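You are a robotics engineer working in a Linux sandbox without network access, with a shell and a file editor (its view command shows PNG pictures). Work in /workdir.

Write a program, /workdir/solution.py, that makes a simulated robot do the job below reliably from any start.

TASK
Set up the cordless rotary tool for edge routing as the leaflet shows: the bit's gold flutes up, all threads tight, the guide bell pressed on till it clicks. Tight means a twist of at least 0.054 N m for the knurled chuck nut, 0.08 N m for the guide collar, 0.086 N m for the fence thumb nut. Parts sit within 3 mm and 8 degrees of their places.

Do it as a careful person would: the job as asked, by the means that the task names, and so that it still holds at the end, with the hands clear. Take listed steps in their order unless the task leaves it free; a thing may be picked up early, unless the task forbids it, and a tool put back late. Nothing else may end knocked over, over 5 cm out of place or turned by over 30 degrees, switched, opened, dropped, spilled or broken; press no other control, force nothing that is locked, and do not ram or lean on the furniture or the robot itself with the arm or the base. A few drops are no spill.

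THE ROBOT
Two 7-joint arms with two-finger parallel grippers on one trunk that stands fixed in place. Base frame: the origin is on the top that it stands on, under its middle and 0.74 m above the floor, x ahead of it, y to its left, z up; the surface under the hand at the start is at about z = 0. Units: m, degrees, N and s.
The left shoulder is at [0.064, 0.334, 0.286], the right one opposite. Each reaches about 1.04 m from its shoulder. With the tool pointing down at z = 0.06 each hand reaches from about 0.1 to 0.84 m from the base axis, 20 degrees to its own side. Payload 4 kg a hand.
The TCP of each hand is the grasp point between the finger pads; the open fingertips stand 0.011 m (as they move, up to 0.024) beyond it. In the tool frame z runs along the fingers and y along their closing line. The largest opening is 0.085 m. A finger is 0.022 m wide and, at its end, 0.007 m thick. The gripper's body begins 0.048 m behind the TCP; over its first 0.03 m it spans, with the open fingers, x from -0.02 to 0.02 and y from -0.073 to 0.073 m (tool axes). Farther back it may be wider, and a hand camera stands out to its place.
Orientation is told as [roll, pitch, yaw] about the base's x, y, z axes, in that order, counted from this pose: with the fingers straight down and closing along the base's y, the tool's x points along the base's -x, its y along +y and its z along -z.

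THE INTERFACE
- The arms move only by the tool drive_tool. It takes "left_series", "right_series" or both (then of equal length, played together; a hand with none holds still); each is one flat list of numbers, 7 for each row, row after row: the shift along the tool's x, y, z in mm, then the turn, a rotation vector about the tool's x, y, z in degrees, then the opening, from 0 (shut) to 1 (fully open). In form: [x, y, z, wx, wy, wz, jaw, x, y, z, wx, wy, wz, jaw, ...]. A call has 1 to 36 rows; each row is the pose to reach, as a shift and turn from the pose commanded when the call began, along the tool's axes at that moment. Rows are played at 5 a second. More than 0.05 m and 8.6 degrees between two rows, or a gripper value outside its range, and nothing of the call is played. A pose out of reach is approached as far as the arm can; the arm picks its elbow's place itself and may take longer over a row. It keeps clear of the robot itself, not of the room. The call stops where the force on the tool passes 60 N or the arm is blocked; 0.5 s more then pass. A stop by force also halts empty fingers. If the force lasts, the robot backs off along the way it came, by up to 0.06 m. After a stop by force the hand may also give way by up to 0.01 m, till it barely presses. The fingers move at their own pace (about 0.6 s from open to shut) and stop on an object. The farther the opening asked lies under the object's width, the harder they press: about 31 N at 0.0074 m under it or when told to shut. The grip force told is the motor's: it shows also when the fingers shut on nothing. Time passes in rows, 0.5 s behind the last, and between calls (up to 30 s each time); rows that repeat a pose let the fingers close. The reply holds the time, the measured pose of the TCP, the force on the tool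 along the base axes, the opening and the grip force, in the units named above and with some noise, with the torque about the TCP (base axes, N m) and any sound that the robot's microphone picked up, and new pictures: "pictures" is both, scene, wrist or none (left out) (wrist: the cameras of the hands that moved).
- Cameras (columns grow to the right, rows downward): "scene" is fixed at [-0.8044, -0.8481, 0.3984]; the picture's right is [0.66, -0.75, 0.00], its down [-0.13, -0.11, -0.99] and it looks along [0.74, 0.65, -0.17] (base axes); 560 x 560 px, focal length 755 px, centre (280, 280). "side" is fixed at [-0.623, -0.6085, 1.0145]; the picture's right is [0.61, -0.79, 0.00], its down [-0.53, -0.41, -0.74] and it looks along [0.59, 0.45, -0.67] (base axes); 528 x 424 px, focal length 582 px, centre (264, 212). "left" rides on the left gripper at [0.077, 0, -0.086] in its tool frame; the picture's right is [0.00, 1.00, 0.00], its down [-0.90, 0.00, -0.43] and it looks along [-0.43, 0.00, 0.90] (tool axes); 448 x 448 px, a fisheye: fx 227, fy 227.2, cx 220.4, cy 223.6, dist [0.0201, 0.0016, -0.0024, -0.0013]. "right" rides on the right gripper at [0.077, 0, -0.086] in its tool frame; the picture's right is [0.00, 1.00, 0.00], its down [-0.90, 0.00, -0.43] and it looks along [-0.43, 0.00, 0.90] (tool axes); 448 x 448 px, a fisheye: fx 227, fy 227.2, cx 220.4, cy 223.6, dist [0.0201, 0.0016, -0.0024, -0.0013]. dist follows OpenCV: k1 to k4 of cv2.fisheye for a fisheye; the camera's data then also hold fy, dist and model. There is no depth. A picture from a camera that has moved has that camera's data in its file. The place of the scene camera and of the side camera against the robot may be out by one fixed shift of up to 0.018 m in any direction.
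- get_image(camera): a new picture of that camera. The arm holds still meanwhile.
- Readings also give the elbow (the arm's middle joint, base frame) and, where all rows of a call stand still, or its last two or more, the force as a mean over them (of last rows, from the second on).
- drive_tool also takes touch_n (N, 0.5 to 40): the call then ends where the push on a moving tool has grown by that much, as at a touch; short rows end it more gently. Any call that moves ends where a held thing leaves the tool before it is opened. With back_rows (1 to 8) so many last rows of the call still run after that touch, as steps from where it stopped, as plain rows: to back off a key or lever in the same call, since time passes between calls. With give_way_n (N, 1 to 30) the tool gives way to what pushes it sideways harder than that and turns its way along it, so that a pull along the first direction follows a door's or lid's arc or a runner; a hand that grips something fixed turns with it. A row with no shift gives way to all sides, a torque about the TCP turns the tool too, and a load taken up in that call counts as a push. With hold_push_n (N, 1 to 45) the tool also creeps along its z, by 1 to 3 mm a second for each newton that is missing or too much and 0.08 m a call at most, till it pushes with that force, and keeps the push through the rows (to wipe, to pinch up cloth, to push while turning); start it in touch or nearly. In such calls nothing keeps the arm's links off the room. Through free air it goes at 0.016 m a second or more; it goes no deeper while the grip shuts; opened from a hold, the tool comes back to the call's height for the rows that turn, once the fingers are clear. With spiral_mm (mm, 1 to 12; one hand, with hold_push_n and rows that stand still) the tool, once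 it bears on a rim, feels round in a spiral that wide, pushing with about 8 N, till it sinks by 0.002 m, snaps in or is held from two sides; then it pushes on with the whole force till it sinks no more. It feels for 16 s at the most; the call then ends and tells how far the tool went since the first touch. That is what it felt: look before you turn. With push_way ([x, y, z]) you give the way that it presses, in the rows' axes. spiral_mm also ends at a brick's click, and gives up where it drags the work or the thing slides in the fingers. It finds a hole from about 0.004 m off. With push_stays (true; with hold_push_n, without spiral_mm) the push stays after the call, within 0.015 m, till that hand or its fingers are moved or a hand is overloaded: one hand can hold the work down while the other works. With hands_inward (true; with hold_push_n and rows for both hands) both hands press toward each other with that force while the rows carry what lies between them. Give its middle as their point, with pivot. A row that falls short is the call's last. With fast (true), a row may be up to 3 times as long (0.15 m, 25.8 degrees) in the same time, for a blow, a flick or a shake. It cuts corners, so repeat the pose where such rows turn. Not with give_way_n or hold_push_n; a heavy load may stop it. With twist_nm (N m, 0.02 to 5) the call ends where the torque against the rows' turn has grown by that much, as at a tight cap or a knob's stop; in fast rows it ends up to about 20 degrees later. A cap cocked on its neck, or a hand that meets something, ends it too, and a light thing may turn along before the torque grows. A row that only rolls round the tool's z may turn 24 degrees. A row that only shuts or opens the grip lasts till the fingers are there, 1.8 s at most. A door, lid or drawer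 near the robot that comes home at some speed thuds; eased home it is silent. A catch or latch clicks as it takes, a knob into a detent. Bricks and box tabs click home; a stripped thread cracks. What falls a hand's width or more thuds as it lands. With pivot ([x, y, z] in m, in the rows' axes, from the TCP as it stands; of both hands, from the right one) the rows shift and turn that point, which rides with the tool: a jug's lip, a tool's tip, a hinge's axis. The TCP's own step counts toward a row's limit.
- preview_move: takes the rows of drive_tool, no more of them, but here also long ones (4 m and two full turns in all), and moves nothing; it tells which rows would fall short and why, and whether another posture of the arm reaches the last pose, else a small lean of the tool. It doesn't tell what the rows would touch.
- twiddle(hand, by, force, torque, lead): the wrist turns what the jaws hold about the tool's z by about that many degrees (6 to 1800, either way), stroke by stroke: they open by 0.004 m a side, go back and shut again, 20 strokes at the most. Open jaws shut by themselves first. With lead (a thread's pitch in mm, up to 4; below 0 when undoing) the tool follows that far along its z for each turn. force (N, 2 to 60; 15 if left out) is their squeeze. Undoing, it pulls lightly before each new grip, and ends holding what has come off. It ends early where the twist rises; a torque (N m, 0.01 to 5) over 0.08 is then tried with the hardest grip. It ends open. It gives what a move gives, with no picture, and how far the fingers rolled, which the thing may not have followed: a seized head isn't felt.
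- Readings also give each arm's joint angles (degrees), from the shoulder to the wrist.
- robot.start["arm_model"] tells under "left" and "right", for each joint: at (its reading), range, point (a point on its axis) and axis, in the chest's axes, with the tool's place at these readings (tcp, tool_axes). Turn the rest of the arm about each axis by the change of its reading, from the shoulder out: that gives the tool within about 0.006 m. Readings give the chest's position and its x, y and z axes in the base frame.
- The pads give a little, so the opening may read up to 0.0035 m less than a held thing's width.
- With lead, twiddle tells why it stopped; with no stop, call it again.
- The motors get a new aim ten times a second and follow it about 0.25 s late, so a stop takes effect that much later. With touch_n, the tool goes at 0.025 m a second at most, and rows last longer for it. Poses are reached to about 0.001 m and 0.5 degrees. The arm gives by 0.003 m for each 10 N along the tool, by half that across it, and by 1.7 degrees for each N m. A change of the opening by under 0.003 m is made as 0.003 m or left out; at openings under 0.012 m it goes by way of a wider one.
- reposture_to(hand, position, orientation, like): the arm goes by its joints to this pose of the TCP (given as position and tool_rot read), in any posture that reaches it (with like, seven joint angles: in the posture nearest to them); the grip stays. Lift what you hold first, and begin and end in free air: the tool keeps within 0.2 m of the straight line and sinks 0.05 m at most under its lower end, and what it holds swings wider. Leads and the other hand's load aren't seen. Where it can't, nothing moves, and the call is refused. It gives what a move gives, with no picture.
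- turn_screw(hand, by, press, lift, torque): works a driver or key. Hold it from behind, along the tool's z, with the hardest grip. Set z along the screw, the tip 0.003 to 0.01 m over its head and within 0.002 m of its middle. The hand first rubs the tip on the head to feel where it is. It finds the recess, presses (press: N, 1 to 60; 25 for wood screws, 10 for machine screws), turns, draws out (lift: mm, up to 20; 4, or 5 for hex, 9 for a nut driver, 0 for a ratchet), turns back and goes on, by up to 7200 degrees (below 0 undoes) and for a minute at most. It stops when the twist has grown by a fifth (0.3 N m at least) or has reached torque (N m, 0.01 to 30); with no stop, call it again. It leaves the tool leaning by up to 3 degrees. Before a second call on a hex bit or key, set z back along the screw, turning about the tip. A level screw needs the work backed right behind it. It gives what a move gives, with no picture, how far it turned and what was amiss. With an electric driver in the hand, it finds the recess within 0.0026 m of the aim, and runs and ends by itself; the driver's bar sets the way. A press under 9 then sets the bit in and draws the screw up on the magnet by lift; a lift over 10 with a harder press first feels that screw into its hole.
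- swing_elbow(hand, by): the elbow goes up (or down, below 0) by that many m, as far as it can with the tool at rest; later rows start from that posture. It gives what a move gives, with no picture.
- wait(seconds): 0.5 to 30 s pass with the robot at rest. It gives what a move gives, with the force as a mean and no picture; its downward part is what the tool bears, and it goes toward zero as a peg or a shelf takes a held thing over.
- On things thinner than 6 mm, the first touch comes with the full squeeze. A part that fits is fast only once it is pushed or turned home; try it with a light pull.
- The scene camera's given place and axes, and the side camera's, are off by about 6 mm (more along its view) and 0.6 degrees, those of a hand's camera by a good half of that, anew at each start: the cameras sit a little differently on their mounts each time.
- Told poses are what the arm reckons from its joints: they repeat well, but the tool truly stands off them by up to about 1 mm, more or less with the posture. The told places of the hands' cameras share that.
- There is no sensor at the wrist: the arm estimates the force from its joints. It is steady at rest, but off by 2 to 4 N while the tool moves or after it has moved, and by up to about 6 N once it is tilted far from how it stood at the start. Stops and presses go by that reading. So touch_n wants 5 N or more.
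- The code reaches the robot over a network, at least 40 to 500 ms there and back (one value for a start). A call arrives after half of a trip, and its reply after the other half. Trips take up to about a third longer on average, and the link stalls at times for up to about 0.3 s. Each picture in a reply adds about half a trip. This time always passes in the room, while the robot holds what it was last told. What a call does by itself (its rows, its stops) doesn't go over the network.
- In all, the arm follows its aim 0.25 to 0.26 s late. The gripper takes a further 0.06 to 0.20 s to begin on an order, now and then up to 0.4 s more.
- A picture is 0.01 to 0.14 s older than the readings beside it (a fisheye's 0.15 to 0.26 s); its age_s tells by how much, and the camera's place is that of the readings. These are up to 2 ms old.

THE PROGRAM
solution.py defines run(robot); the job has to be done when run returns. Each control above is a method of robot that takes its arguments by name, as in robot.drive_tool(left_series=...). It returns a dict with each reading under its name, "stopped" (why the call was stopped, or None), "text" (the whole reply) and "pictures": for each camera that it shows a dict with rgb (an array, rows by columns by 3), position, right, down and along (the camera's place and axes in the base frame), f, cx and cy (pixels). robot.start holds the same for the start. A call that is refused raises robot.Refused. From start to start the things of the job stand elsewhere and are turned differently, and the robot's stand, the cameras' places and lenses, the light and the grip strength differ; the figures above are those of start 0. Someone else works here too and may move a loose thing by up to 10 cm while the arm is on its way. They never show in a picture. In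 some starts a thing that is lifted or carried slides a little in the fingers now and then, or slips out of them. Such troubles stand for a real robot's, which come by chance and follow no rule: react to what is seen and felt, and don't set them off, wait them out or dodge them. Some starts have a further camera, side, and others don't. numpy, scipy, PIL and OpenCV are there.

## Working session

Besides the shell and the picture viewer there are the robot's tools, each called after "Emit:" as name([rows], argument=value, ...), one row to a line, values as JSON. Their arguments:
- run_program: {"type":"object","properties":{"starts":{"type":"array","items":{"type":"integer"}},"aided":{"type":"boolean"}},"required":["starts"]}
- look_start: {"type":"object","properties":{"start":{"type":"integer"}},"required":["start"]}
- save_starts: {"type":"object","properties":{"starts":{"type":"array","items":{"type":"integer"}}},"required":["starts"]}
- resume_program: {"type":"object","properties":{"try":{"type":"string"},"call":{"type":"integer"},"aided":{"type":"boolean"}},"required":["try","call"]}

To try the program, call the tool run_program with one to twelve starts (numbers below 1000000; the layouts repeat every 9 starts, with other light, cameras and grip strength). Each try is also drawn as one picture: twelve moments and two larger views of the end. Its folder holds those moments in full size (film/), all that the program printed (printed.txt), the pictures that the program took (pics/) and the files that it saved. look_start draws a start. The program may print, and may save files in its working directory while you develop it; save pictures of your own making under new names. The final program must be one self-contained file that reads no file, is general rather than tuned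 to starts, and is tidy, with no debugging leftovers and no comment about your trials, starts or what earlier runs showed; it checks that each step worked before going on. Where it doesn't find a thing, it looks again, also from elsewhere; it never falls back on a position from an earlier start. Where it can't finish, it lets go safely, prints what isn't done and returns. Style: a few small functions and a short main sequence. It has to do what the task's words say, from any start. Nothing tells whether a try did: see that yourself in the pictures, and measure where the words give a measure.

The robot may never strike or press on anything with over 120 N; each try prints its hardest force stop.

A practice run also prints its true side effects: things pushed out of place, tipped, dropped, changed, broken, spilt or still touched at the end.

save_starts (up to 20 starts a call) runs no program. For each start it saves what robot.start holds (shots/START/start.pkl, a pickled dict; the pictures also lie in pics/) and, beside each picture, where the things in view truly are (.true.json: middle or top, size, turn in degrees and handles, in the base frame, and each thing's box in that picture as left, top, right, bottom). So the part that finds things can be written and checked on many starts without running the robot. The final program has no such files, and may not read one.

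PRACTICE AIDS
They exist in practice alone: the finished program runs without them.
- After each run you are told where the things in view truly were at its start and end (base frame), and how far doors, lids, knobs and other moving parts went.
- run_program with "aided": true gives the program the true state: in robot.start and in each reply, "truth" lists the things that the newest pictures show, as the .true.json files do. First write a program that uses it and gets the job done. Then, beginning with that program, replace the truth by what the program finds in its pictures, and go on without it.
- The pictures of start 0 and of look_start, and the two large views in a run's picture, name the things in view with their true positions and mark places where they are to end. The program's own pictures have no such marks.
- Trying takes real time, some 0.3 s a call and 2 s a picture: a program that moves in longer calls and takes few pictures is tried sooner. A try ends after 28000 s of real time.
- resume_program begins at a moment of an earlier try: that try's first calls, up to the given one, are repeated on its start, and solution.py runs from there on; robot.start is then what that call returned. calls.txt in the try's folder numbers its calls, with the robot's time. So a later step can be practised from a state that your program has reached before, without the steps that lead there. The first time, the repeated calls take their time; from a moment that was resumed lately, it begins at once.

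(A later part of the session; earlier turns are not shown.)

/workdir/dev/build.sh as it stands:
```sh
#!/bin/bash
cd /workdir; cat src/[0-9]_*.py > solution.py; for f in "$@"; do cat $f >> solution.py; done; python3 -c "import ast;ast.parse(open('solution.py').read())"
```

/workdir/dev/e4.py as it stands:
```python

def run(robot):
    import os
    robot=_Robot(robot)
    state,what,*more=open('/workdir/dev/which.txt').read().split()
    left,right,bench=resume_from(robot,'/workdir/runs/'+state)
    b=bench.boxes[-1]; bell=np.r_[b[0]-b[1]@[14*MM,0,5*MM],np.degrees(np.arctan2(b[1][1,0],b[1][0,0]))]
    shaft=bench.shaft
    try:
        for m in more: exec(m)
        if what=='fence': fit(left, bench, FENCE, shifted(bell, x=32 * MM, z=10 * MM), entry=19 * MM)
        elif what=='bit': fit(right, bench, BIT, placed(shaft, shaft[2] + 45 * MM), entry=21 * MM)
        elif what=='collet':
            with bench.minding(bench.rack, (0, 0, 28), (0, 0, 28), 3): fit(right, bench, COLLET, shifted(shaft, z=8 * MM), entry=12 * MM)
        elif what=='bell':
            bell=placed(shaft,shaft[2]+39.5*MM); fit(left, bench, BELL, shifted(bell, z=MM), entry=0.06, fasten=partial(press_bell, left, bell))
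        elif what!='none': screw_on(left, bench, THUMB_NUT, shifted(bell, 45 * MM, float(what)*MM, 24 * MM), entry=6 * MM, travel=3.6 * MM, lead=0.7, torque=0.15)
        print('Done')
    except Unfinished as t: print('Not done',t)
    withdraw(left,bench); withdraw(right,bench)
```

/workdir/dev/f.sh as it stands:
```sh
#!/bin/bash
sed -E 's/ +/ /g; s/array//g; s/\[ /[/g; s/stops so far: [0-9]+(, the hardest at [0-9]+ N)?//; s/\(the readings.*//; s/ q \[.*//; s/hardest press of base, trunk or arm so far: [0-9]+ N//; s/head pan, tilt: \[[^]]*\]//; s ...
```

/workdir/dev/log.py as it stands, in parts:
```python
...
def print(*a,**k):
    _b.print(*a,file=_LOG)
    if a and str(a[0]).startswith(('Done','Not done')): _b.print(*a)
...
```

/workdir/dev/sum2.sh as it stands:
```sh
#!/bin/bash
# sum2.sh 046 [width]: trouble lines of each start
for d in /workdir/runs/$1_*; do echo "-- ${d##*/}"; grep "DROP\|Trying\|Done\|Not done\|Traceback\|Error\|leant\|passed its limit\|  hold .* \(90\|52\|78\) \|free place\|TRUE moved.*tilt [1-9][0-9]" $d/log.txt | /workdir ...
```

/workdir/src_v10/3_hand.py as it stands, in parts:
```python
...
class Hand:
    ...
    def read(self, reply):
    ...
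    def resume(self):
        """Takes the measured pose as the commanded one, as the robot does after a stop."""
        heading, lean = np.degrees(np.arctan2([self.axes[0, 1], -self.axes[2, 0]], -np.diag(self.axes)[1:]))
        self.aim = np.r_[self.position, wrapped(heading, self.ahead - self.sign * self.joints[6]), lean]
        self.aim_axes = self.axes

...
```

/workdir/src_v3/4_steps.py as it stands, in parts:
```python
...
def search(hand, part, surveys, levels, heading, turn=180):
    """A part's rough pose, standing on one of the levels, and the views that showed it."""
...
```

```bash
cd /workdir && cat runs/080_start94/log.txt | dev/f.sh 200 | grep -v "SCORE\|ELBOW" | head -50
```

```text
 ! #1 t=400 r [118.3 23.3 281.8] [0.5, -1.7, -1.2] w 0.0 right hand out of reach, approached as far as the arm can: row 1 (row 1: the arm would meet the robot's body; short by 0.013 m and 0.0 degrees)
 SHORT [117.9 23.4 296.1 104.98 51.7 ] [118.3 23.3 281.8] [104.3, 46.4, 29.2, 67.1, 3.4, 117.5, 31.1]
 spot #18 bit 2 [140.85 178.54 70 180 ] 0.03
 suspects #18 bit [([54.26, -0.92, 4.6 ]), ([139.26, 238.08, 4.6 ]), ([135.26, 210.08, 4.6 ])]
 sight_fallen #29 bit [54.26 -0.92 4.6 ] None
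 sight_fallen #43 bit [139.26 238.08 4.6 ] None
 sight_fallen #54 bit [135.26 210.08 4.6 ] None
 spot #63 bit 2 [141.37 214.88 70 180 ] 0.02
 suspects #63 bit [([78.47, 18.92, 4.6 ]), ([78.47, 2.92, 4.6 ])]
 sight_fallen #73 bit [78.47 18.92 4.6 ] None
 sight_fallen #84 bit [78.47 2.92 4.6 ] None
 spot #93 bit 2 [150.65 227.47 70 180 ] 0.02
 suspects #93 bit [([56.4 , -0.07, 4.6 ]), ([-130.6 , -40.07, 4.6 ])]
 sight_fallen #103 bit [56.4 -0.07 4.6 ] None
 sight_fallen #118 bit [-130.6 -40.07 4.6 ] None
 spot #127 bit 2 [134.41 199 70 180 ] 0.04
 suspects #127 bit [([57.94, 1.25, 4.6 ]), ([74.94, 8.25, 4.6 ])]
 sight_fallen #137 bit [57.94 1.25 4.6 ] None
 sight_fallen #148 bit [74.94 8.25 4.6 ] None
Trying again: the bit is nowhere to be seen.
 spot #160 bit 2 [144.23 230.2 70 180 ] 0.03
 suspects #160 bit [([55.16, 0.92, 4.6 ]), ([139.16, 237.92, 4.6 ]), ([135.16, 140.92, 4.6 ])]
 sight_fallen #171 bit [55.16 0.92 4.6 ] None
 sight_fallen #185 bit [139.16 237.92 4.6 ] None
 sight_fallen #196 bit [135.16 140.92 4.6 ] None
 spot #205 bit 2 [138.89 210.29 70 180 ] 0.02
 suspects #205 bit [([78.11, 4.62, 4.6 ]), ([79.11, 21.62, 4.6 ]), ([136.11, 234.62, 4.6 ])]
 sight_fallen #215 bit [78.11 4.62 4.6 ] None
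 sight_fallen #226 bit [79.11 21.62 4.6 ] None
 sight_fallen #240 bit [136.11 234.62 4.6 ] None
 spot #250 bit 2 [137.11 224.27 70 180 ] 0.04
 suspects #250 bit [([56.14, -1.48, 4.6 ])]
 sight_fallen #260 bit [56.14 -1.48 4.6 ] None
 spot #269 bit 2 [135.82 197.4 70 180 ] 0.05
 suspects #269 bit [([58.94, 0.56, 4.6 ]), ([50.94, -18.44, 4.6 ]), ([-58.06, 4.56, 4.6 ])]
 sight_fallen #279 bit [58.94 0.56 4.6 ] None
 sight_fallen #290 bit [50.94 -18.44 4.6 ] None
Trying again: the bit is nowhere to be seen.
 spot #310 bit 2 [139.31 211.43 70 180 ] 0.03
 suspects #310 bit [([77.56, 13.19, 4.6 ]), ([133.56, 237.19, 4.6 ]), ([76.56, -5.81, 4.6 ])]
 sight_fallen #321 bit [77.56 13.19 4.6 ] None
 sight_fallen #335 bit [133.56 237.19 4.6 ] None
 sight_fallen #346 bit [76.56 -5.81 4.6 ] None
 spot #355 bit 2 [150.47 225.25 70 180 ] 0.02
 suspects #355 bit [([55.24, -1.17, 4.6 ])]
 sight_fallen #365 bit [55.24 -1.17 4.6 ] None
 spot #374 bit 2 [135 195.19 70 180 ] 0.04
 suspects #374 bit [([58.83, 0.07, 4.6 ]), ([50.83, -15.93, 4.6 ])]
 sight_fallen #384 bit [58.83 0.07 4.6 ] None
 sight_fallen #395 bit [50.83 -15.93 4.6 ] None
```

```bash
cd /workdir
echo "079_start98/s530.state none stand_up(left) print(tighten(left,THUMB_NUT,shifted(bell,45*MM,-20*MM,24*MM),3.6*MM,0.7,0.15))" > dev/which.txt
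```

```text
(no output)
```

Emit:
resume_program(try="runs/079_start98", call=730)

```text
start 98: the program ran to its end; ended at 1497 s after 64 calls; force stops 0; side effects: none; picture: runs/081_start98/film.png
truly, at the start (base frame, m): collet middle [0.155, 0.08, 0.023], turned -90.0 degrees; fluted trimming bit middle [0.155, 0.13, 0.041], turned -90.0 degrees; edge fence middle [0.28, -0.203, 0.009], turned -76.0 degrees; knurled chuck nut middle [0.148, 0.156, 0.023], turned -91.0 degrees; guide collar middle [0.055, 0.103, 0.017], turned -70.0 degrees; guide bell middle [0.178, -0.221, 0.036], turned -92.0 degrees; fence thumb nut middle [0.093, -0.186, 0.007], turned -108.0 degrees; fence thumb nut middle [-0.025, -0.122, 0.007], turned -112.0 degrees; edge guide leaflet middle [0.303, 0.159, 0.133], turned -96.0 degrees; cordless rotary tool middle [0.125, -0.05, 0.087], turned -90.0 degrees
truly, at the end (base frame, m): edge fence middle [0.125, -0.083, 0.215], turned -89.0 degrees; knurled chuck nut middle [0.125, -0.05, 0.169], turned 28.0 degrees; guide collar middle [0.125, -0.05, 0.158], turned -10.0 degrees; guide bell middle [0.125, -0.064, 0.189], turned -89.0 degrees; fence thumb nut middle [0.106, -0.095, 0.223], turned 28.0 degrees; fence thumb nut middle [0.146, -0.095, 0.223], turned -125.0 degrees; cordless rotary tool middle [0.125, -0.05, 0.087], turned -89.0 degrees; edge guide leaflet middle [0.303, 0.159, 0.133], turned -96.0 degrees; new rubber drum middle [0.145, -0.91, 0.03], turned -90.0 degrees; sander leaflet middle [0.339, -0.65, 0.133], turned -90.0 degrees
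Done
```

```bash
cd /workdir && cat runs/081_start98/log.txt | dev/f.sh 200 | grep -v "SCORE\|ELBOW" | head -20
```

```text
 ! #11 t=1322 l [105 -95 244.7] [-0.8, 0.4, -1.0] w 0.0237 fingers rolled: 720.0 | strokes: 5

 ! #16 t=1384 l [104.3 -94.1 245.8] [-0.5, 0.0, -0.1] w 0.0229 fingers rolled: 720.0 | strokes: 5

 ! #18 t=1433 l [104.4 -95.2 243.7] [-0.4, -0.9, -0.2] w 0.0229 fingers rolled: 720.0 | strokes: 5

 ! #23 t=1459 l [104.5 -94.4 245.4] [-0.1, 0.1, -0.4] w 0.0229 fingers rolled: 28.0 | strokes: 2 | stopped: the twist at the wrist rose to the torque asked for

 ! #27 t=1482 l [104.5 -95.1 244.2] [-0.2, 0.0, -0.2] w 0.0229 fingers rolled: 2.0 | strokes: 2 | stopped: the twist at the wrist rose to the torque asked for

[0.1 -0.09 0.23 -90.22]
Done
```

```bash
cd /workdir && rm -r src_v10 && cp -r src src_v10 && dev/build.sh dev/log.py && cat dev/k.py dev/exp.py
```

```text
SEED=1; LEGS=[0,0,0,1]
DROP={'collet':0.55,'bit':0.35,'chuck nut':0.5,'guide collar':0.2,'guide bell':0.6,'fence':0.1,'thumb nut':0.3}

_RNG=[None]; _DONE={}
_carry=carry
def carry(h,bench,above):
    if _RNG[0] is None: _RNG[0]=np.random.default_rng(int(h.robot.start['pictures']['left']['rgb'].astype(np.int64).sum())+SEED)
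    rng=_RNG[0]; part=h.hold.part; key=part.name+str(round(above[0],2)) if 'thumb' in part.name else part.name
    first=key not in _DONE; _DONE[key]=1
    if not first or part.tilt or rng.random()>DROP.get(part.name,0): return _carry(h,bench,above)
    routes=[]
    h.follow=lambda r,*a:routes.append(r)
    _carry(h,bench,above); del h.follow
    route=routes[0]; k=rng.choice(LEGS); f=rng.uniform(0.15,1)*(0.6 if k==2 else 1)
    h.follow(route[:k]); nxt=with_lean(placed(route[k],heading=wrapped(route[k][3],h.ahead))); h.go(h.aim+f*(nxt-h.aim))
    print('DROP #%d'%_N[0],part.name,'leg',k,'from',_mm(held_pose(h)))
    h.grip(h.width+0.006)
    h.read(h.robot.wait(seconds=1))
    h.go(shifted(h.aim,z=0.03))
    h.grip(0)
    h.follow(route[k+(k==0):])
```

Emit:
run_program(starts=[105,106,107,108,109,110,111,112,113,114,115,116])

```text
start 105: the program ran to its end; ended at 1427 s after 715 calls; force stops 0; side effects: none; picture: runs/082_start105/film.png
truly, at the start (base frame, m): collet middle [0.155, 0.08, 0.023], turned -90.0 degrees; fluted trimming bit middle [0.155, 0.13, 0.041], turned -90.0 degrees; edge fence middle [0.16, -0.338, 0.009], turned -104.0 degrees; knurled chuck nut middle [0.164, 0.19, 0.023], turned -85.0 degrees; guide collar middle [0.01, 0.093, 0.017], turned -103.0 degrees; guide bell middle [0.227, -0.228, 0.036], turned -114.0 degrees; fence thumb nut middle [0.088, -0.151, 0.007], turned -123.0 degrees; fence thumb nut middle [-0.045, -0.201, 0.007], turned -107.0 degrees; edge guide leaflet middle [0.311, 0.096, 0.133], turned -87.0 degrees; sander leaflet middle [0.339, -0.65, 0.133], turned -90.0 degrees; scrap tray middle [0.115, -0.52, 0.015], turned -90.0 degrees; cordless rotary tool middle [0.125,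 -0.05, 0.087], turned -90.0 degrees; worn sanding sleeve middle [0.125, -0.74, 0.117], turned -90.0 degrees
truly, at the end (base frame, m): fluted trimming bit middle [0.125, -0.05, 0.183], turned -85.0 degrees; edge fence middle [0.126, -0.083, 0.215], turned -89.0 degrees; knurled chuck nut middle [0.125, -0.05, 0.169], turned -127.0 degrees; guide collar middle [0.125, -0.05, 0.158], turned 15.0 degrees; guide bell middle [0.125, -0.064, 0.189], turned -89.0 degrees; fence thumb nut middle [0.105, -0.095, 0.223], turned -76.0 degrees; fence thumb nut middle [0.145, -0.095, 0.223], turned -121.0 degrees; cordless rotary tool middle [0.125, -0.05, 0.087], turned -89.0 degrees; edge guide leaflet middle [0.311, 0.096, 0.133], turned -87.0 degrees; new rubber drum middle [0.145, -0.91, 0.03], turned -90.0 degrees; sander leaflet middle [0.339, -0.65, 0.133], turned -90.0 degrees
Done: the tool is set up for edge routing.

start 106: the program ran to its end; ended at 1604 s after 773 calls; force stops 0; side effects: none; picture: runs/082_start106/film.png
truly, at the start (base frame, m): collet middle [0.155, 0.08, 0.023], turned -90.0 degrees; fluted trimming bit middle [0.155, 0.13, 0.041], turned -90.0 degrees; edge fence middle [0.29, -0.298, 0.009], turned -112.0 degrees; knurled chuck nut middle [0.164, 0.167, 0.023], turned -89.0 degrees; guide collar middle [0.091, 0.151, 0.017], turned -86.0 degrees; guide bell middle [0.173, -0.202, 0.036], turned -92.0 degrees; fence thumb nut middle [0.058, -0.183, 0.007], turned -91.0 degrees; fence thumb nut middle [0.024, -0.252, 0.007], turned -70.0 degrees; edge guide leaflet middle [0.313, 0.086, 0.133], turned -82.0 degrees; cordless rotary tool middle [0.125, -0.05, 0.087], turned -90.0 degrees; sander leaflet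 middle [0.339, -0.65, 0.133], turned -90.0 degrees
truly, at the end (base frame, m): fluted trimming bit middle [0.125, -0.05, 0.183], turned -89.0 degrees; edge fence middle [0.125, -0.083, 0.215], turned -90.0 degrees; knurled chuck nut middle [0.125, -0.05, 0.169], turned -11.0 degrees; guide collar middle [0.125, -0.05, 0.158], turned -87.0 degrees; guide bell middle [0.125, -0.064, 0.189], turned -90.0 degrees; fence thumb nut middle [0.105, -0.095, 0.223], turned -38.0 degrees; fence thumb nut middle [0.145, -0.095, 0.223], turned 164.0 degrees; cordless rotary tool middle [0.125, -0.05, 0.087], turned -89.0 degrees; worn sanding sleeve middle [0.125, -0.74, 0.117], turned -90.0 degrees; edge guide leaflet middle [0.313, 0.086, 0.133], turned -82.0 degrees; new rubber drum middle [0.145, -0.91, 0.03], turned -90.0 degrees; sander leaflet middle [0.339, -0.65, 0.133], turned -90.0 degrees
Done: the tool is set up for edge routing.

start 107: the program ran to its end; ended at 1326 s after 654 calls; force stops 0; side effects: none; picture: runs/082_start107/film.png
truly, at the start (base frame, m): fluted trimming bit middle [0.155, 0.13, 0.041], turned -90.0 degrees; edge fence middle [0.28, -0.203, 0.009], turned -76.0 degrees; knurled chuck nut middle [0.148, 0.156, 0.023], turned -91.0 degrees; guide collar middle [0.055, 0.103, 0.017], turned -70.0 degrees; guide bell middle [0.178, -0.221, 0.036], turned -92.0 degrees; fence thumb nut middle [0.093, -0.186, 0.007], turned -108.0 degrees; fence thumb nut middle [-0.025, -0.122, 0.007], turned -112.0 degrees; edge guide leaflet middle [0.303, 0.159, 0.133], turned -96.0 degrees; cordless rotary tool middle [0.125, -0.05, 0.087], turned -90.0 degrees
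truly, at the end (base frame, m): edge fence middle [0.124, -0.082, 0.215], turned -90.0 degrees; knurled chuck nut middle [0.125, -0.05, 0.169], turned -16.0 degrees; guide collar middle [0.125, -0.05, 0.158], turned -8.0 degrees; guide bell middle [0.125, -0.063, 0.189], turned -90.0 degrees; fence thumb nut middle [0.105, -0.095, 0.223], turned -174.0 degrees; fence thumb nut middle [0.145, -0.095, 0.223], turned -70.0 degrees; cordless rotary tool middle [0.125, -0.05, 0.087], turned -89.0 degrees; edge guide leaflet middle [0.303, 0.159, 0.133], turned -96.0 degrees; new rubber drum middle [0.145, -0.91, 0.03], turned -90.0 degrees; sander leaflet middle [0.339, -0.65, 0.133], turned -90.0 degrees
Done: the tool is set up for edge routing.

start 108: the program ran to its end; ended at 1504 s after 629 calls; force stops 0; side effects: none; picture: runs/082_start108/film.png
truly, at the start (base frame, m): fluted trimming bit middle [0.155, 0.13, 0.041], turned -90.0 degrees; edge fence middle [0.3, -0.306, 0.009], turned -117.0 degrees; knurled chuck nut middle [0.166, 0.168, 0.023], turned -89.0 degrees; guide collar middle [0.065, 0.132, 0.017], turned -57.0 degrees; guide bell middle [0.162, -0.203, 0.036], turned -87.0 degrees; fence thumb nut middle [0.037, -0.115, 0.007], turned -107.0 degrees; fence thumb nut middle [0.08, -0.207, 0.007], turned -65.0 degrees; edge guide leaflet middle [0.311, 0.076, 0.133], turned -97.0 degrees; cordless rotary tool middle [0.125, -0.05, 0.087], turned -90.0 degrees
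truly, at the end (base frame, m): edge fence middle [0.125, -0.082, 0.215], turned -91.0 degrees; knurled chuck nut middle [0.125, -0.05, 0.169], turned -44.0 degrees; guide collar middle [0.125, -0.05, 0.158], turned 51.0 degrees; guide bell middle [0.125, -0.063, 0.189], turned -91.0 degrees; fence thumb nut middle [0.104, -0.095, 0.223], turned -84.0 degrees; fence thumb nut middle [0.144, -0.095, 0.223], turned 153.0 degrees; cordless rotary tool middle [0.125, -0.05, 0.087], turned -89.0 degrees; edge guide leaflet middle [0.311, 0.076, 0.133], turned -97.0 degrees; new rubber drum middle [0.145, -0.91, 0.03], turned -90.0 degrees; sander leaflet middle [0.339, -0.65, 0.133], turned -90.0 degrees
Done: the tool is set up for edge routing.

start 109: the program ran to its end; ended at 1469 s after 628 calls; force stops 0; side effects: none; picture: runs/082_start109/film.png
truly, at the start (base frame, m): collet middle [0.155, 0.08, 0.023], turned -90.0 degrees; fluted trimming bit middle [0.155, 0.13, 0.041], turned -90.0 degrees; edge fence middle [0.268, -0.243, 0.009], turned -59.0 degrees; knurled chuck nut middle [0.163, 0.188, 0.023], turned -95.0 degrees; guide collar middle [0.079, 0.12, 0.017], turned -119.0 degrees; guide bell middle [0.17, -0.224, 0.036], turned -68.0 degrees; fence thumb nut middle [0.081, -0.196, 0.007], turned -103.0 degrees; fence thumb nut middle [0.027, -0.14, 0.007], turned -103.0 degrees; edge guide leaflet middle [0.341, 0.106, 0.133], turned -88.0 degrees; sander leaflet middle [0.339, -0.65, 0.133], turned -90.0 degrees; cordless rotary tool middle [0.125, -0.05, 0.087], turned -90.0 degrees; scrap tray middle [0.115, -0.52, 0.015], turned -90.0 degrees
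truly, at the end (base frame, m): collet middle [0.124, -0.05, 0.165], turned -48.0 degrees; fluted trimming bit middle [0.124, -0.05, 0.183], turned -54.0 degrees; edge fence middle [0.125, -0.082, 0.215], turned -90.0 degrees; knurled chuck nut middle [0.125, -0.05, 0.169], turned -139.0 degrees; guide collar middle [0.125, -0.05, 0.158], turned -149.0 degrees; guide bell middle [0.125, -0.063, 0.189], turned -90.0 degrees; fence thumb nut middle [0.145, -0.095, 0.223], turned -172.0 degrees; fence thumb nut middle [0.105, -0.095, 0.223], turned -106.0 degrees; cordless rotary tool middle [0.125, -0.05, 0.087], turned -90.0 degrees; worn sanding sleeve middle [0.125, -0.74, 0.117], turned -90.0 degrees; edge guide leaflet middle [0.341, 0.106, 0.133], turned -88.0 degrees; new rubber drum middle [0.145, -0.91, 0.03], turned -90.0 degrees; sander leaflet middle [0.339, -0.65, 0.133], turned -90.0 degrees
Done: the tool is set up for edge routing.

start 110: the program ran to its end; ended at 1563 s after 715 calls; force stops 0; side effects: none; picture: runs/082_start110/film.png
truly, at the start (base frame, m): collet middle [0.155, 0.08, 0.023], turned -90.0 degrees; fluted trimming bit middle [0.155, 0.13, 0.041], turned -90.0 degrees; edge fence middle [0.26, -0.335, 0.009], turned -70.0 degrees; knurled chuck nut middle [0.153, 0.166, 0.023], turned -100.0 degrees; guide collar middle [0.029, 0.106, 0.017], turned -91.0 degrees; guide bell middle [0.272, -0.203, 0.036], turned -94.0 degrees; fence thumb nut middle [0.129, -0.213, 0.007], turned -98.0 degrees; fence thumb nut middle [-0.029, -0.251, 0.007], turned -72.0 degrees; edge guide leaflet middle [0.301, 0.15, 0.133], turned -93.0 degrees; cordless rotary tool middle [0.125, -0.05, 0.087], turned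 -90.0 degrees; sander leaflet middle [0.339, -0.65, 0.133], turned -90.0 degrees; scrap tray middle [0.115, -0.52, 0.015], turned -90.0 degrees
truly, at the end (base frame, m): edge fence middle [0.124, -0.081, 0.215], turned -89.0 degrees; knurled chuck nut middle [0.125, -0.05, 0.169], turned -10.0 degrees; guide collar middle [0.125, -0.05, 0.158], turned -32.0 degrees; guide bell middle [0.125, -0.063, 0.189], turned -90.0 degrees; fence thumb nut middle [0.105, -0.095, 0.223], turned 139.0 degrees; fence thumb nut middle [0.145, -0.095, 0.223], turned -61.0 degrees; cordless rotary tool middle [0.125, -0.05, 0.087], turned -90.0 degrees; worn sanding sleeve middle [0.125, -0.74, 0.117], turned -90.0 degrees; edge guide leaflet middle [0.301, 0.15, 0.133], turned -93.0 degrees; new rubber drum middle [0.145, -0.91, 0.03], turned -90.0 degrees; sander leaflet middle [0.339, -0.65, 0.133], turned -90.0 degrees
Done: the tool is set up for edge routing.

start 111: the program ran to its end; ended at 1357 s after 641 calls; force stops 0; side effects: none; picture: runs/082_start111/film.png
truly, at the start (base frame, m): collet middle [0.155, 0.08, 0.023], turned -90.0 degrees; fluted trimming bit middle [0.155, 0.13, 0.041], turned -90.0 degrees; edge fence middle [0.266, -0.3, 0.009], turned -76.0 degrees; knurled chuck nut middle [0.161, 0.157, 0.023], turned -94.0 degrees; guide collar middle [0.064, 0.118, 0.017], turned -86.0 degrees; guide bell middle [0.132, -0.179, 0.036], turned -94.0 degrees; fence thumb nut middle [0.058, -0.206, 0.007], turned -110.0 degrees; fence thumb nut middle [-0.011, -0.187, 0.007], turned -78.0 degrees; edge guide leaflet middle [0.295, 0.155, 0.133], turned -91.0 degrees; cordless rotary tool middle [0.125, -0.05, 0.087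], turned -90.0 degrees; sander leaflet middle [0.339, -0.65, 0.133], turned -90.0 degrees; scrap tray middle [0.115, -0.52, 0.015], turned -90.0 degrees
truly, at the end (base frame, m): edge fence middle [0.125, -0.081, 0.215], turned -90.0 degrees; knurled chuck nut middle [0.125, -0.05, 0.169], turned -33.0 degrees; guide collar middle [0.125, -0.05, 0.158], turned 48.0 degrees; guide bell middle [0.125, -0.063, 0.189], turned -90.0 degrees; fence thumb nut middle [0.105, -0.095, 0.223], turned 6.0 degrees; fence thumb nut middle [0.145, -0.095, 0.223], turned -71.0 degrees; cordless rotary tool middle [0.125, -0.05, 0.087], turned -90.0 degrees; worn sanding sleeve middle [0.125, -0.74, 0.117], turned -90.0 degrees; edge guide leaflet middle [0.295, 0.155, 0.133], turned -91.0 degrees; new rubber drum middle [0.145, -0.91, 0.03], turned -90.0 degrees; sander leaflet middle [0.339, -0.65, 0.133], turned -90.0 degrees
Done: the tool is set up for edge routing.

start 112: the program ran to its end; ended at 1684 s after 735 calls; force stops 0; side effects: none; picture: runs/082_start112/film.png
truly, at the start (base frame, m): collet middle [0.155, 0.13, 0.023], turned -90.0 degrees; fluted trimming bit middle [0.155, 0.18, 0.041], turned -90.0 degrees; edge fence middle [0.256, -0.209, 0.009], turned -95.0 degrees; knurled chuck nut middle [0.141, 0.235, 0.023], turned -90.0 degrees; guide collar middle [0.034, 0.123, 0.017], turned -96.0 degrees; guide bell middle [0.15, -0.155, 0.036], turned -111.0 degrees; fence thumb nut middle [0.008, -0.13, 0.007], turned -103.0 degrees; fence thumb nut middle [0.014, -0.088, 0.007], turned -81.0 degrees; edge guide leaflet middle [0.333, 0.119, 0.133], turned -91.0 degrees; cordless rotary tool middle [0.125, 0.0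, 0.087], turned -90.0 degrees; sander leaflet middle [0.339, -0.6, 0.133], turned -90.0 degrees
truly, at the end (base frame, m): edge fence middle [0.126, -0.032, 0.215], turned -89.0 degrees; knurled chuck nut middle [0.125, 0.0, 0.169], turned -133.0 degrees; guide collar middle [0.125, 0.0, 0.158], turned -51.0 degrees; guide bell middle [0.125, -0.014, 0.189], turned -89.0 degrees; fence thumb nut middle [0.106, -0.045, 0.223], turned -141.0 degrees; fence thumb nut middle [0.146, -0.045, 0.223], turned -138.0 degrees; cordless rotary tool middle [0.125, 0.0, 0.087], turned -89.0 degrees; worn sanding sleeve middle [0.125, -0.69, 0.117], turned -90.0 degrees; edge guide leaflet middle [0.333, 0.119, 0.133], turned -91.0 degrees; new rubber drum middle [0.145, -0.86, 0.03], turned -90.0 degrees
Done: the tool is set up for edge routing.

start 113: the program ran to its end; ended at 1332 s after 662 calls; force stops 0; side effects: none; picture: runs/082_start113/film.png
truly, at the start (base frame, m): collet middle [0.155, 0.08, 0.023], turned -90.0 degrees; fluted trimming bit middle [0.155, 0.13, 0.041], turned -90.0 degrees; edge fence middle [0.228, -0.331, 0.009], turned -72.0 degrees; knurled chuck nut middle [0.165, 0.177, 0.023], turned -88.0 degrees; guide collar middle [0.087, 0.149, 0.017], turned -114.0 degrees; guide bell middle [0.211, -0.179, 0.036], turned -99.0 degrees; fence thumb nut middle [0.012, -0.135, 0.007], turned -110.0 degrees; fence thumb nut middle [0.05, -0.111, 0.007], turned -95.0 degrees; edge guide leaflet middle [0.307, 0.139, 0.133], turned -85.0 degrees; sander leaflet middle [0.339, -0.65, 0.133], turned -90.0 degrees; cordless rotary tool middle [0.125, -0.05, 0.087], turned -90.0 degrees; scrap tray middle [0.115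, -0.52, 0.015], turned -90.0 degrees
truly, at the end (base frame, m): edge fence middle [0.126, -0.082, 0.215], turned -89.0 degrees; guide collar middle [0.125, -0.05, 0.158], turned -112.0 degrees; guide bell middle [0.125, -0.064, 0.189], turned -89.0 degrees; fence thumb nut middle [0.146, -0.095, 0.223], turned -118.0 degrees; fence thumb nut middle [0.106, -0.096, 0.223], turned -122.0 degrees; cordless rotary tool middle [0.125, -0.05, 0.087], turned -90.0 degrees; edge guide leaflet middle [0.307, 0.139, 0.133], turned -85.0 degrees; new rubber drum middle [0.145, -0.91, 0.03], turned -90.0 degrees; sander leaflet middle [0.339, -0.65, 0.133], turned -90.0 degrees
Done: the tool is set up for edge routing.

start 114: the program ran to its end; ended at 1549 s after 683 calls; force stops 0; side effects: none; picture: runs/082_start114/film.png
truly, at the start (base frame, m): collet middle [0.155, 0.08, 0.023], turned -90.0 degrees; fluted trimming bit middle [0.155, 0.13, 0.041], turned -90.0 degrees; edge fence middle [0.16, -0.338, 0.009], turned -104.0 degrees; knurled chuck nut middle [0.164, 0.19, 0.023], turned -85.0 degrees; guide collar middle [0.01, 0.093, 0.017], turned -103.0 degrees; guide bell middle [0.227, -0.228, 0.036], turned -114.0 degrees; fence thumb nut middle [0.088, -0.151, 0.007], turned -123.0 degrees; fence thumb nut middle [-0.045, -0.201, 0.007], turned -107.0 degrees; edge guide leaflet middle [0.311, 0.096, 0.133], turned -87.0 degrees; cordless rotary tool middle [0.125, -0.05, 0.087], turned -90.0 degrees; sander leaflet middle [0.339, -0.65, 0.133], turned -90.0 degrees
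truly, at the end (base frame, m): edge fence middle [0.125, -0.083, 0.215], turned -90.0 degrees; knurled chuck nut middle [0.125, -0.05, 0.169], turned -128.0 degrees; guide collar middle [0.125, -0.05, 0.158], turned 19.0 degrees; guide bell middle [0.125, -0.064, 0.189], turned -90.0 degrees; fence thumb nut middle [0.105, -0.095, 0.223], turned -94.0 degrees; fence thumb nut middle [0.145, -0.095, 0.223], turned -120.0 degrees; cordless rotary tool middle [0.125, -0.05, 0.087], turned -89.0 degrees; worn sanding sleeve middle [0.125, -0.74, 0.117], turned -90.0 degrees; edge guide leaflet middle [0.311, 0.096, 0.133], turned -87.0 degrees; new rubber drum middle [0.145, -0.91, 0.03], turned -90.0 degrees; sander leaflet middle [0.339, -0.65, 0.133], turned -90.0 degrees
Done: the tool is set up for edge routing.

start 115: the program ran to its end; ended at 1649 s after 777 calls; force stops 0; side effects: none; picture: runs/082_start115/film.png
truly, at the start (base frame, m): collet middle [0.155, 0.08, 0.023], turned -90.0 degrees; fluted trimming bit middle [0.155, 0.13, 0.041], turned -90.0 degrees; edge fence middle [0.29, -0.298, 0.009], turned -112.0 degrees; knurled chuck nut middle [0.164, 0.167, 0.023], turned -89.0 degrees; guide collar middle [0.091, 0.151, 0.017], turned -86.0 degrees; guide bell middle [0.173, -0.202, 0.036], turned -92.0 degrees; fence thumb nut middle [0.058, -0.183, 0.007], turned -91.0 degrees; fence thumb nut middle [0.024, -0.252, 0.007], turned -70.0 degrees; edge guide leaflet middle [0.313, 0.086, 0.133], turned -82.0 degrees; cordless rotary tool middle [0.125, -0.05, 0.087], turned -90.0 degrees
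truly, at the end (base frame, m): edge fence middle [0.125, -0.082, 0.215], turned -89.0 degrees; knurled chuck nut middle [0.125, -0.05, 0.169], turned -27.0 degrees; guide collar middle [0.125, -0.05, 0.158], turned -87.0 degrees; guide bell middle [0.125, -0.064, 0.189], turned -89.0 degrees; fence thumb nut middle [0.146, -0.095, 0.223], turned -26.0 degrees; fence thumb nut middle [0.106, -0.095, 0.223], turned 117.0 degrees; cordless rotary tool middle [0.125, -0.05, 0.087], turned -89.0 degrees; worn sanding sleeve middle [0.125, -0.74, 0.117], turned -90.0 degrees; edge guide leaflet middle [0.313, 0.086, 0.133], turned -82.0 degrees; new rubber drum middle [0.145, -0.91, 0.03], turned -90.0 degrees; sander leaflet middle [0.339, -0.65, 0.133], turned -90.0 degrees
Done: the tool is set up for edge routing.

start 116: the program ran to its end; ended at 1336 s after 625 calls; force stops 0; side effects: none; picture: runs/082_start116/film.png
truly, at the start (base frame, m): collet middle [0.155, 0.08, 0.023], turned -90.0 degrees; fluted trimming bit middle [0.155, 0.13, 0.041], turned -90.0 degrees; edge fence middle [0.28, -0.203, 0.009], turned -76.0 degrees; knurled chuck nut middle [0.148, 0.156, 0.023], turned -91.0 degrees; guide collar middle [0.055, 0.103, 0.017], turned -70.0 degrees; guide bell middle [0.178, -0.221, 0.036], turned -92.0 degrees; fence thumb nut middle [0.093, -0.186, 0.007], turned -108.0 degrees; fence thumb nut middle [-0.025, -0.122, 0.007], turned -112.0 degrees; edge guide leaflet middle [0.303, 0.159, 0.133], turned -96.0 degrees; cordless rotary tool middle [0.125, -0.05, 0.087], turned -90.0 degrees
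truly, at the end (base frame, m): edge fence middle [0.125, -0.082, 0.215], turned -90.0 degrees; knurled chuck nut middle [0.125, -0.05, 0.169], turned 28.0 degrees; guide collar middle [0.125, -0.05, 0.158], turned 15.0 degrees; guide bell middle [0.125, -0.063, 0.189], turned -90.0 degrees; fence thumb nut middle [0.105, -0.095, 0.223], turned -172.0 degrees; fence thumb nut middle [0.145, -0.095, 0.223], turned -130.0 degrees; cordless rotary tool middle [0.125, -0.049, 0.087], turned -90.0 degrees; worn sanding sleeve middle [0.125, -0.74, 0.117], turned -90.0 degrees; edge guide leaflet middle [0.303, 0.159, 0.133], turned -96.0 degrees; new rubber drum middle [0.145, -0.91, 0.03], turned -90.0 degrees; sander leaflet middle [0.339, -0.65, 0.133], turned -90.0 degrees
Done: the tool is set up for edge routing.
```

```bash
cd /workdir; dev/sum2.sh 082 700 | grep -v '^$'
```

```text
-- 082_start105
the guide collar has been moved.;aside#462;aside#635;Done: the tool is set up for edge routing.;
-- 082_start106
the views of the collet disagree.;the fence has been moved.;aside#508;aside#605;Done: the tool is set up for edge routing.;
-- 082_start107
slip;Done: the tool is set up for edge routing.;
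-- 082_start108
the guide collar is not where it should be.;Done: the tool is set up for edge routing.;
-- 082_start109
Done: the tool is set up for edge routing.;
-- 082_start110
aside#455;aside#560;Done: the tool is set up for edge routing.;
-- 082_start111
the guide collar is not where it should be.;Done: the tool is set up for edge routing.;
-- 082_start112
the views of the collet disagree.;aside#241;the fence has been moved.;aside#539;Done: the tool is set up for edge routing.;
-- 082_start113
aside#574;Done: the tool is set up for edge routing.;
-- 082_start114
aside#441;aside#602;Done: the tool is set up for edge routing.;
-- 082_start115
aside#556;slip;hold90:90;aside#659;hold90:-56;Done: the tool is set up for edge routing.;
-- 082_start116
Done: the tool is set up for edge routing.;
```

```bash
cd /workdir && for s in 106 112; do awk '/Step: collet/,/Step: bit/' runs/082_start$s/log.txt | grep -v ": touch$" | cut -c1-250 | head -16; echo; done; grep -l "collet disagree" runs/0[5-8]*/log.txt; grep -h "  tri collet" runs/082*/log.txt runs/079*/log.txt| cut -c1-200 | head -0
```

```text
Step: collet
    spot #52 collet 2 [155.25  80.7   33.   180.  ] 0.72
  plan collet [155.25  80.7   50.8   90.     0.  ] [55.0, 125.0]
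    SCORE collet pick_standing 0.15
    SCORE collet pick_standing 0.27
Trying again: the views of the collet disagree.
    spot #76 collet 2 [154.62  80.28  33.   180.  ] 0.77
  plan collet [154.62  80.28  50.8   90.     0.  ] [55.0, 125.0]
    SCORE collet pick_standing 0.19
    SCORE collet pick_standing 0.20
  tri collet [155.08  79.92  32.25 180.  ] guess [154.62  80.28  33.   180.  ] mount [ 0.87 -0.66  4.75] [-0.27  0.29 -0.43] each [155.47  80.44  33.   180.  ] [154.66  80.34  33.   180.  ]
    SCORE collet take 0.29
  shows #92 collet True [155.08  79.92  32.25 180.  ] [0.0852, 0.0168]
  shut 0.0 [155.4  80.2  65.5] [-1.0, 0.0, 0.7]
  ease [155.08  79.92  50.25  90.     0.  ] [155.6  80.8  56.3]
  FELT dz 0.05

Step: collet
    spot #52 collet 2 [154.36 129.91  33.   180.  ] 0.69
  plan collet [154.36 129.91  50.8  105.     0.  ] [70.0, 140.0]
    SCORE collet pick_standing 0.23
    SCORE collet pick_standing 0.23
Trying again: the views of the collet disagree.
    spot #76 collet 2 [154.44 130.69  33.   180.  ] 0.70
  plan collet [154.44 130.69  50.8  105.     0.  ] [70.0, 140.0]
    SCORE collet pick_standing 0.30
    SCORE collet pick_standing 0.29
  tri collet [154.72 129.42  33.   180.  ] guess [154.44 130.69  33.   180.  ] mount [-1.11 -3.67 -2.59] [-0.31 -0.07  0.16] each [154.95 129.15  33.   180.  ] [154.77 129.77  33.   180.  ]
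    SCORE collet take 0.27
  shows #92 collet True [154.72 129.42  33.   180.  ] [0.0852, 0.0172]
  shut 0.0 [153.3 129.9  65.7] [-0.1, -0.9, 1.6]
  ease [154.72 129.42  51.   105.     0.  ] [153.3 130.3  56. ]
  FELT dz -1.00

runs/065_start70/log.txt
runs/082_start106/log.txt
runs/082_start112/log.txt
```

```bash
cd /workdir && python3 - <<'E'
import re,glob
for d in sorted(glob.glob('runs/0[5-8]*_start*')):
    try: t=open(d+'/log.txt').read()
    except: continue
    if 'Step: collet' not in t or 'DROP' in t: continue
    L=t.split('\n'); out=[]
    for i,l in enumerate(L):
        m=re.match(r'Trying again: the (.*) (slipped out|has slid)',l)
        if m:
            pre=[x for x in L[max(0,i-8):i] if 'left the tool' in x]
            pos=re.search(r'[lr] (\[[^\]]+\])',pre[-1])[1] if pre else '?'
            out.append(f'{m[1]} {m[2]} '+re.sub(r'\.\d*| +(?= )','',pos))
    if out: print(d[5:],*out,'OK' if 'Done:' in t else 'FAIL',sep=' | ')
E
```

```text
057_start51 | fence slipped out [ 172 -179 263] | OK
063_start63 | thumb nut has slid ? | thumb nut has slid ? | OK
065_start70 | collet slipped out [155 77 57] | collet slipped out ? | collet slipped out ? | collet slipped out [152 79 74] | FAIL
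065_start78 | fence slipped out [ 168 -185 51] | fence slipped out [ 169 -186 264] | thumb nut slipped out [ 35 -144 170] | FAIL
074_start82 | thumb nut slipped out [ 89 -183 209] | OK
074_start91 | fence slipped out [ 268 -242 52] | fence slipped out [ 201 -168 52] | OK
079_start102 | fence slipped out [ 190 -181 52 ] | OK
079_start103 | thumb nut slipped out [ 14 -87 57] | OK
079_start93 | fence slipped out [ 188 -182 157] | OK
079_start94 | bit slipped out [142 104 92 ] | bit slipped out [117 23 266] | FAIL
079_start96 | fence slipped out [ 168 -185 158] | fence slipped out [ 165 -182 184] | OK
079_start98 | thumb nut slipped out [ 92 -185 57] | FAIL
082_start107 | thumb nut slipped out [ 10 -117 136 ] | OK
082_start115 | thumb nut slipped out [ 44 -193 58] | OK
```

```bash
cd /workdir && cat > dev/k.py <<'E'

SEED=2; LEGS=[0,0,1,1,1]
DROP={'collet':0.35,'bit':0.35,'chuck nut':0.35,'guide collar':0.35,'guide bell':0.45,'fence':0.3,'thumb nut':0.3}
E
dev/build.sh dev/log.py dev/k.py dev/exp.py
```

```text
(no output)
```

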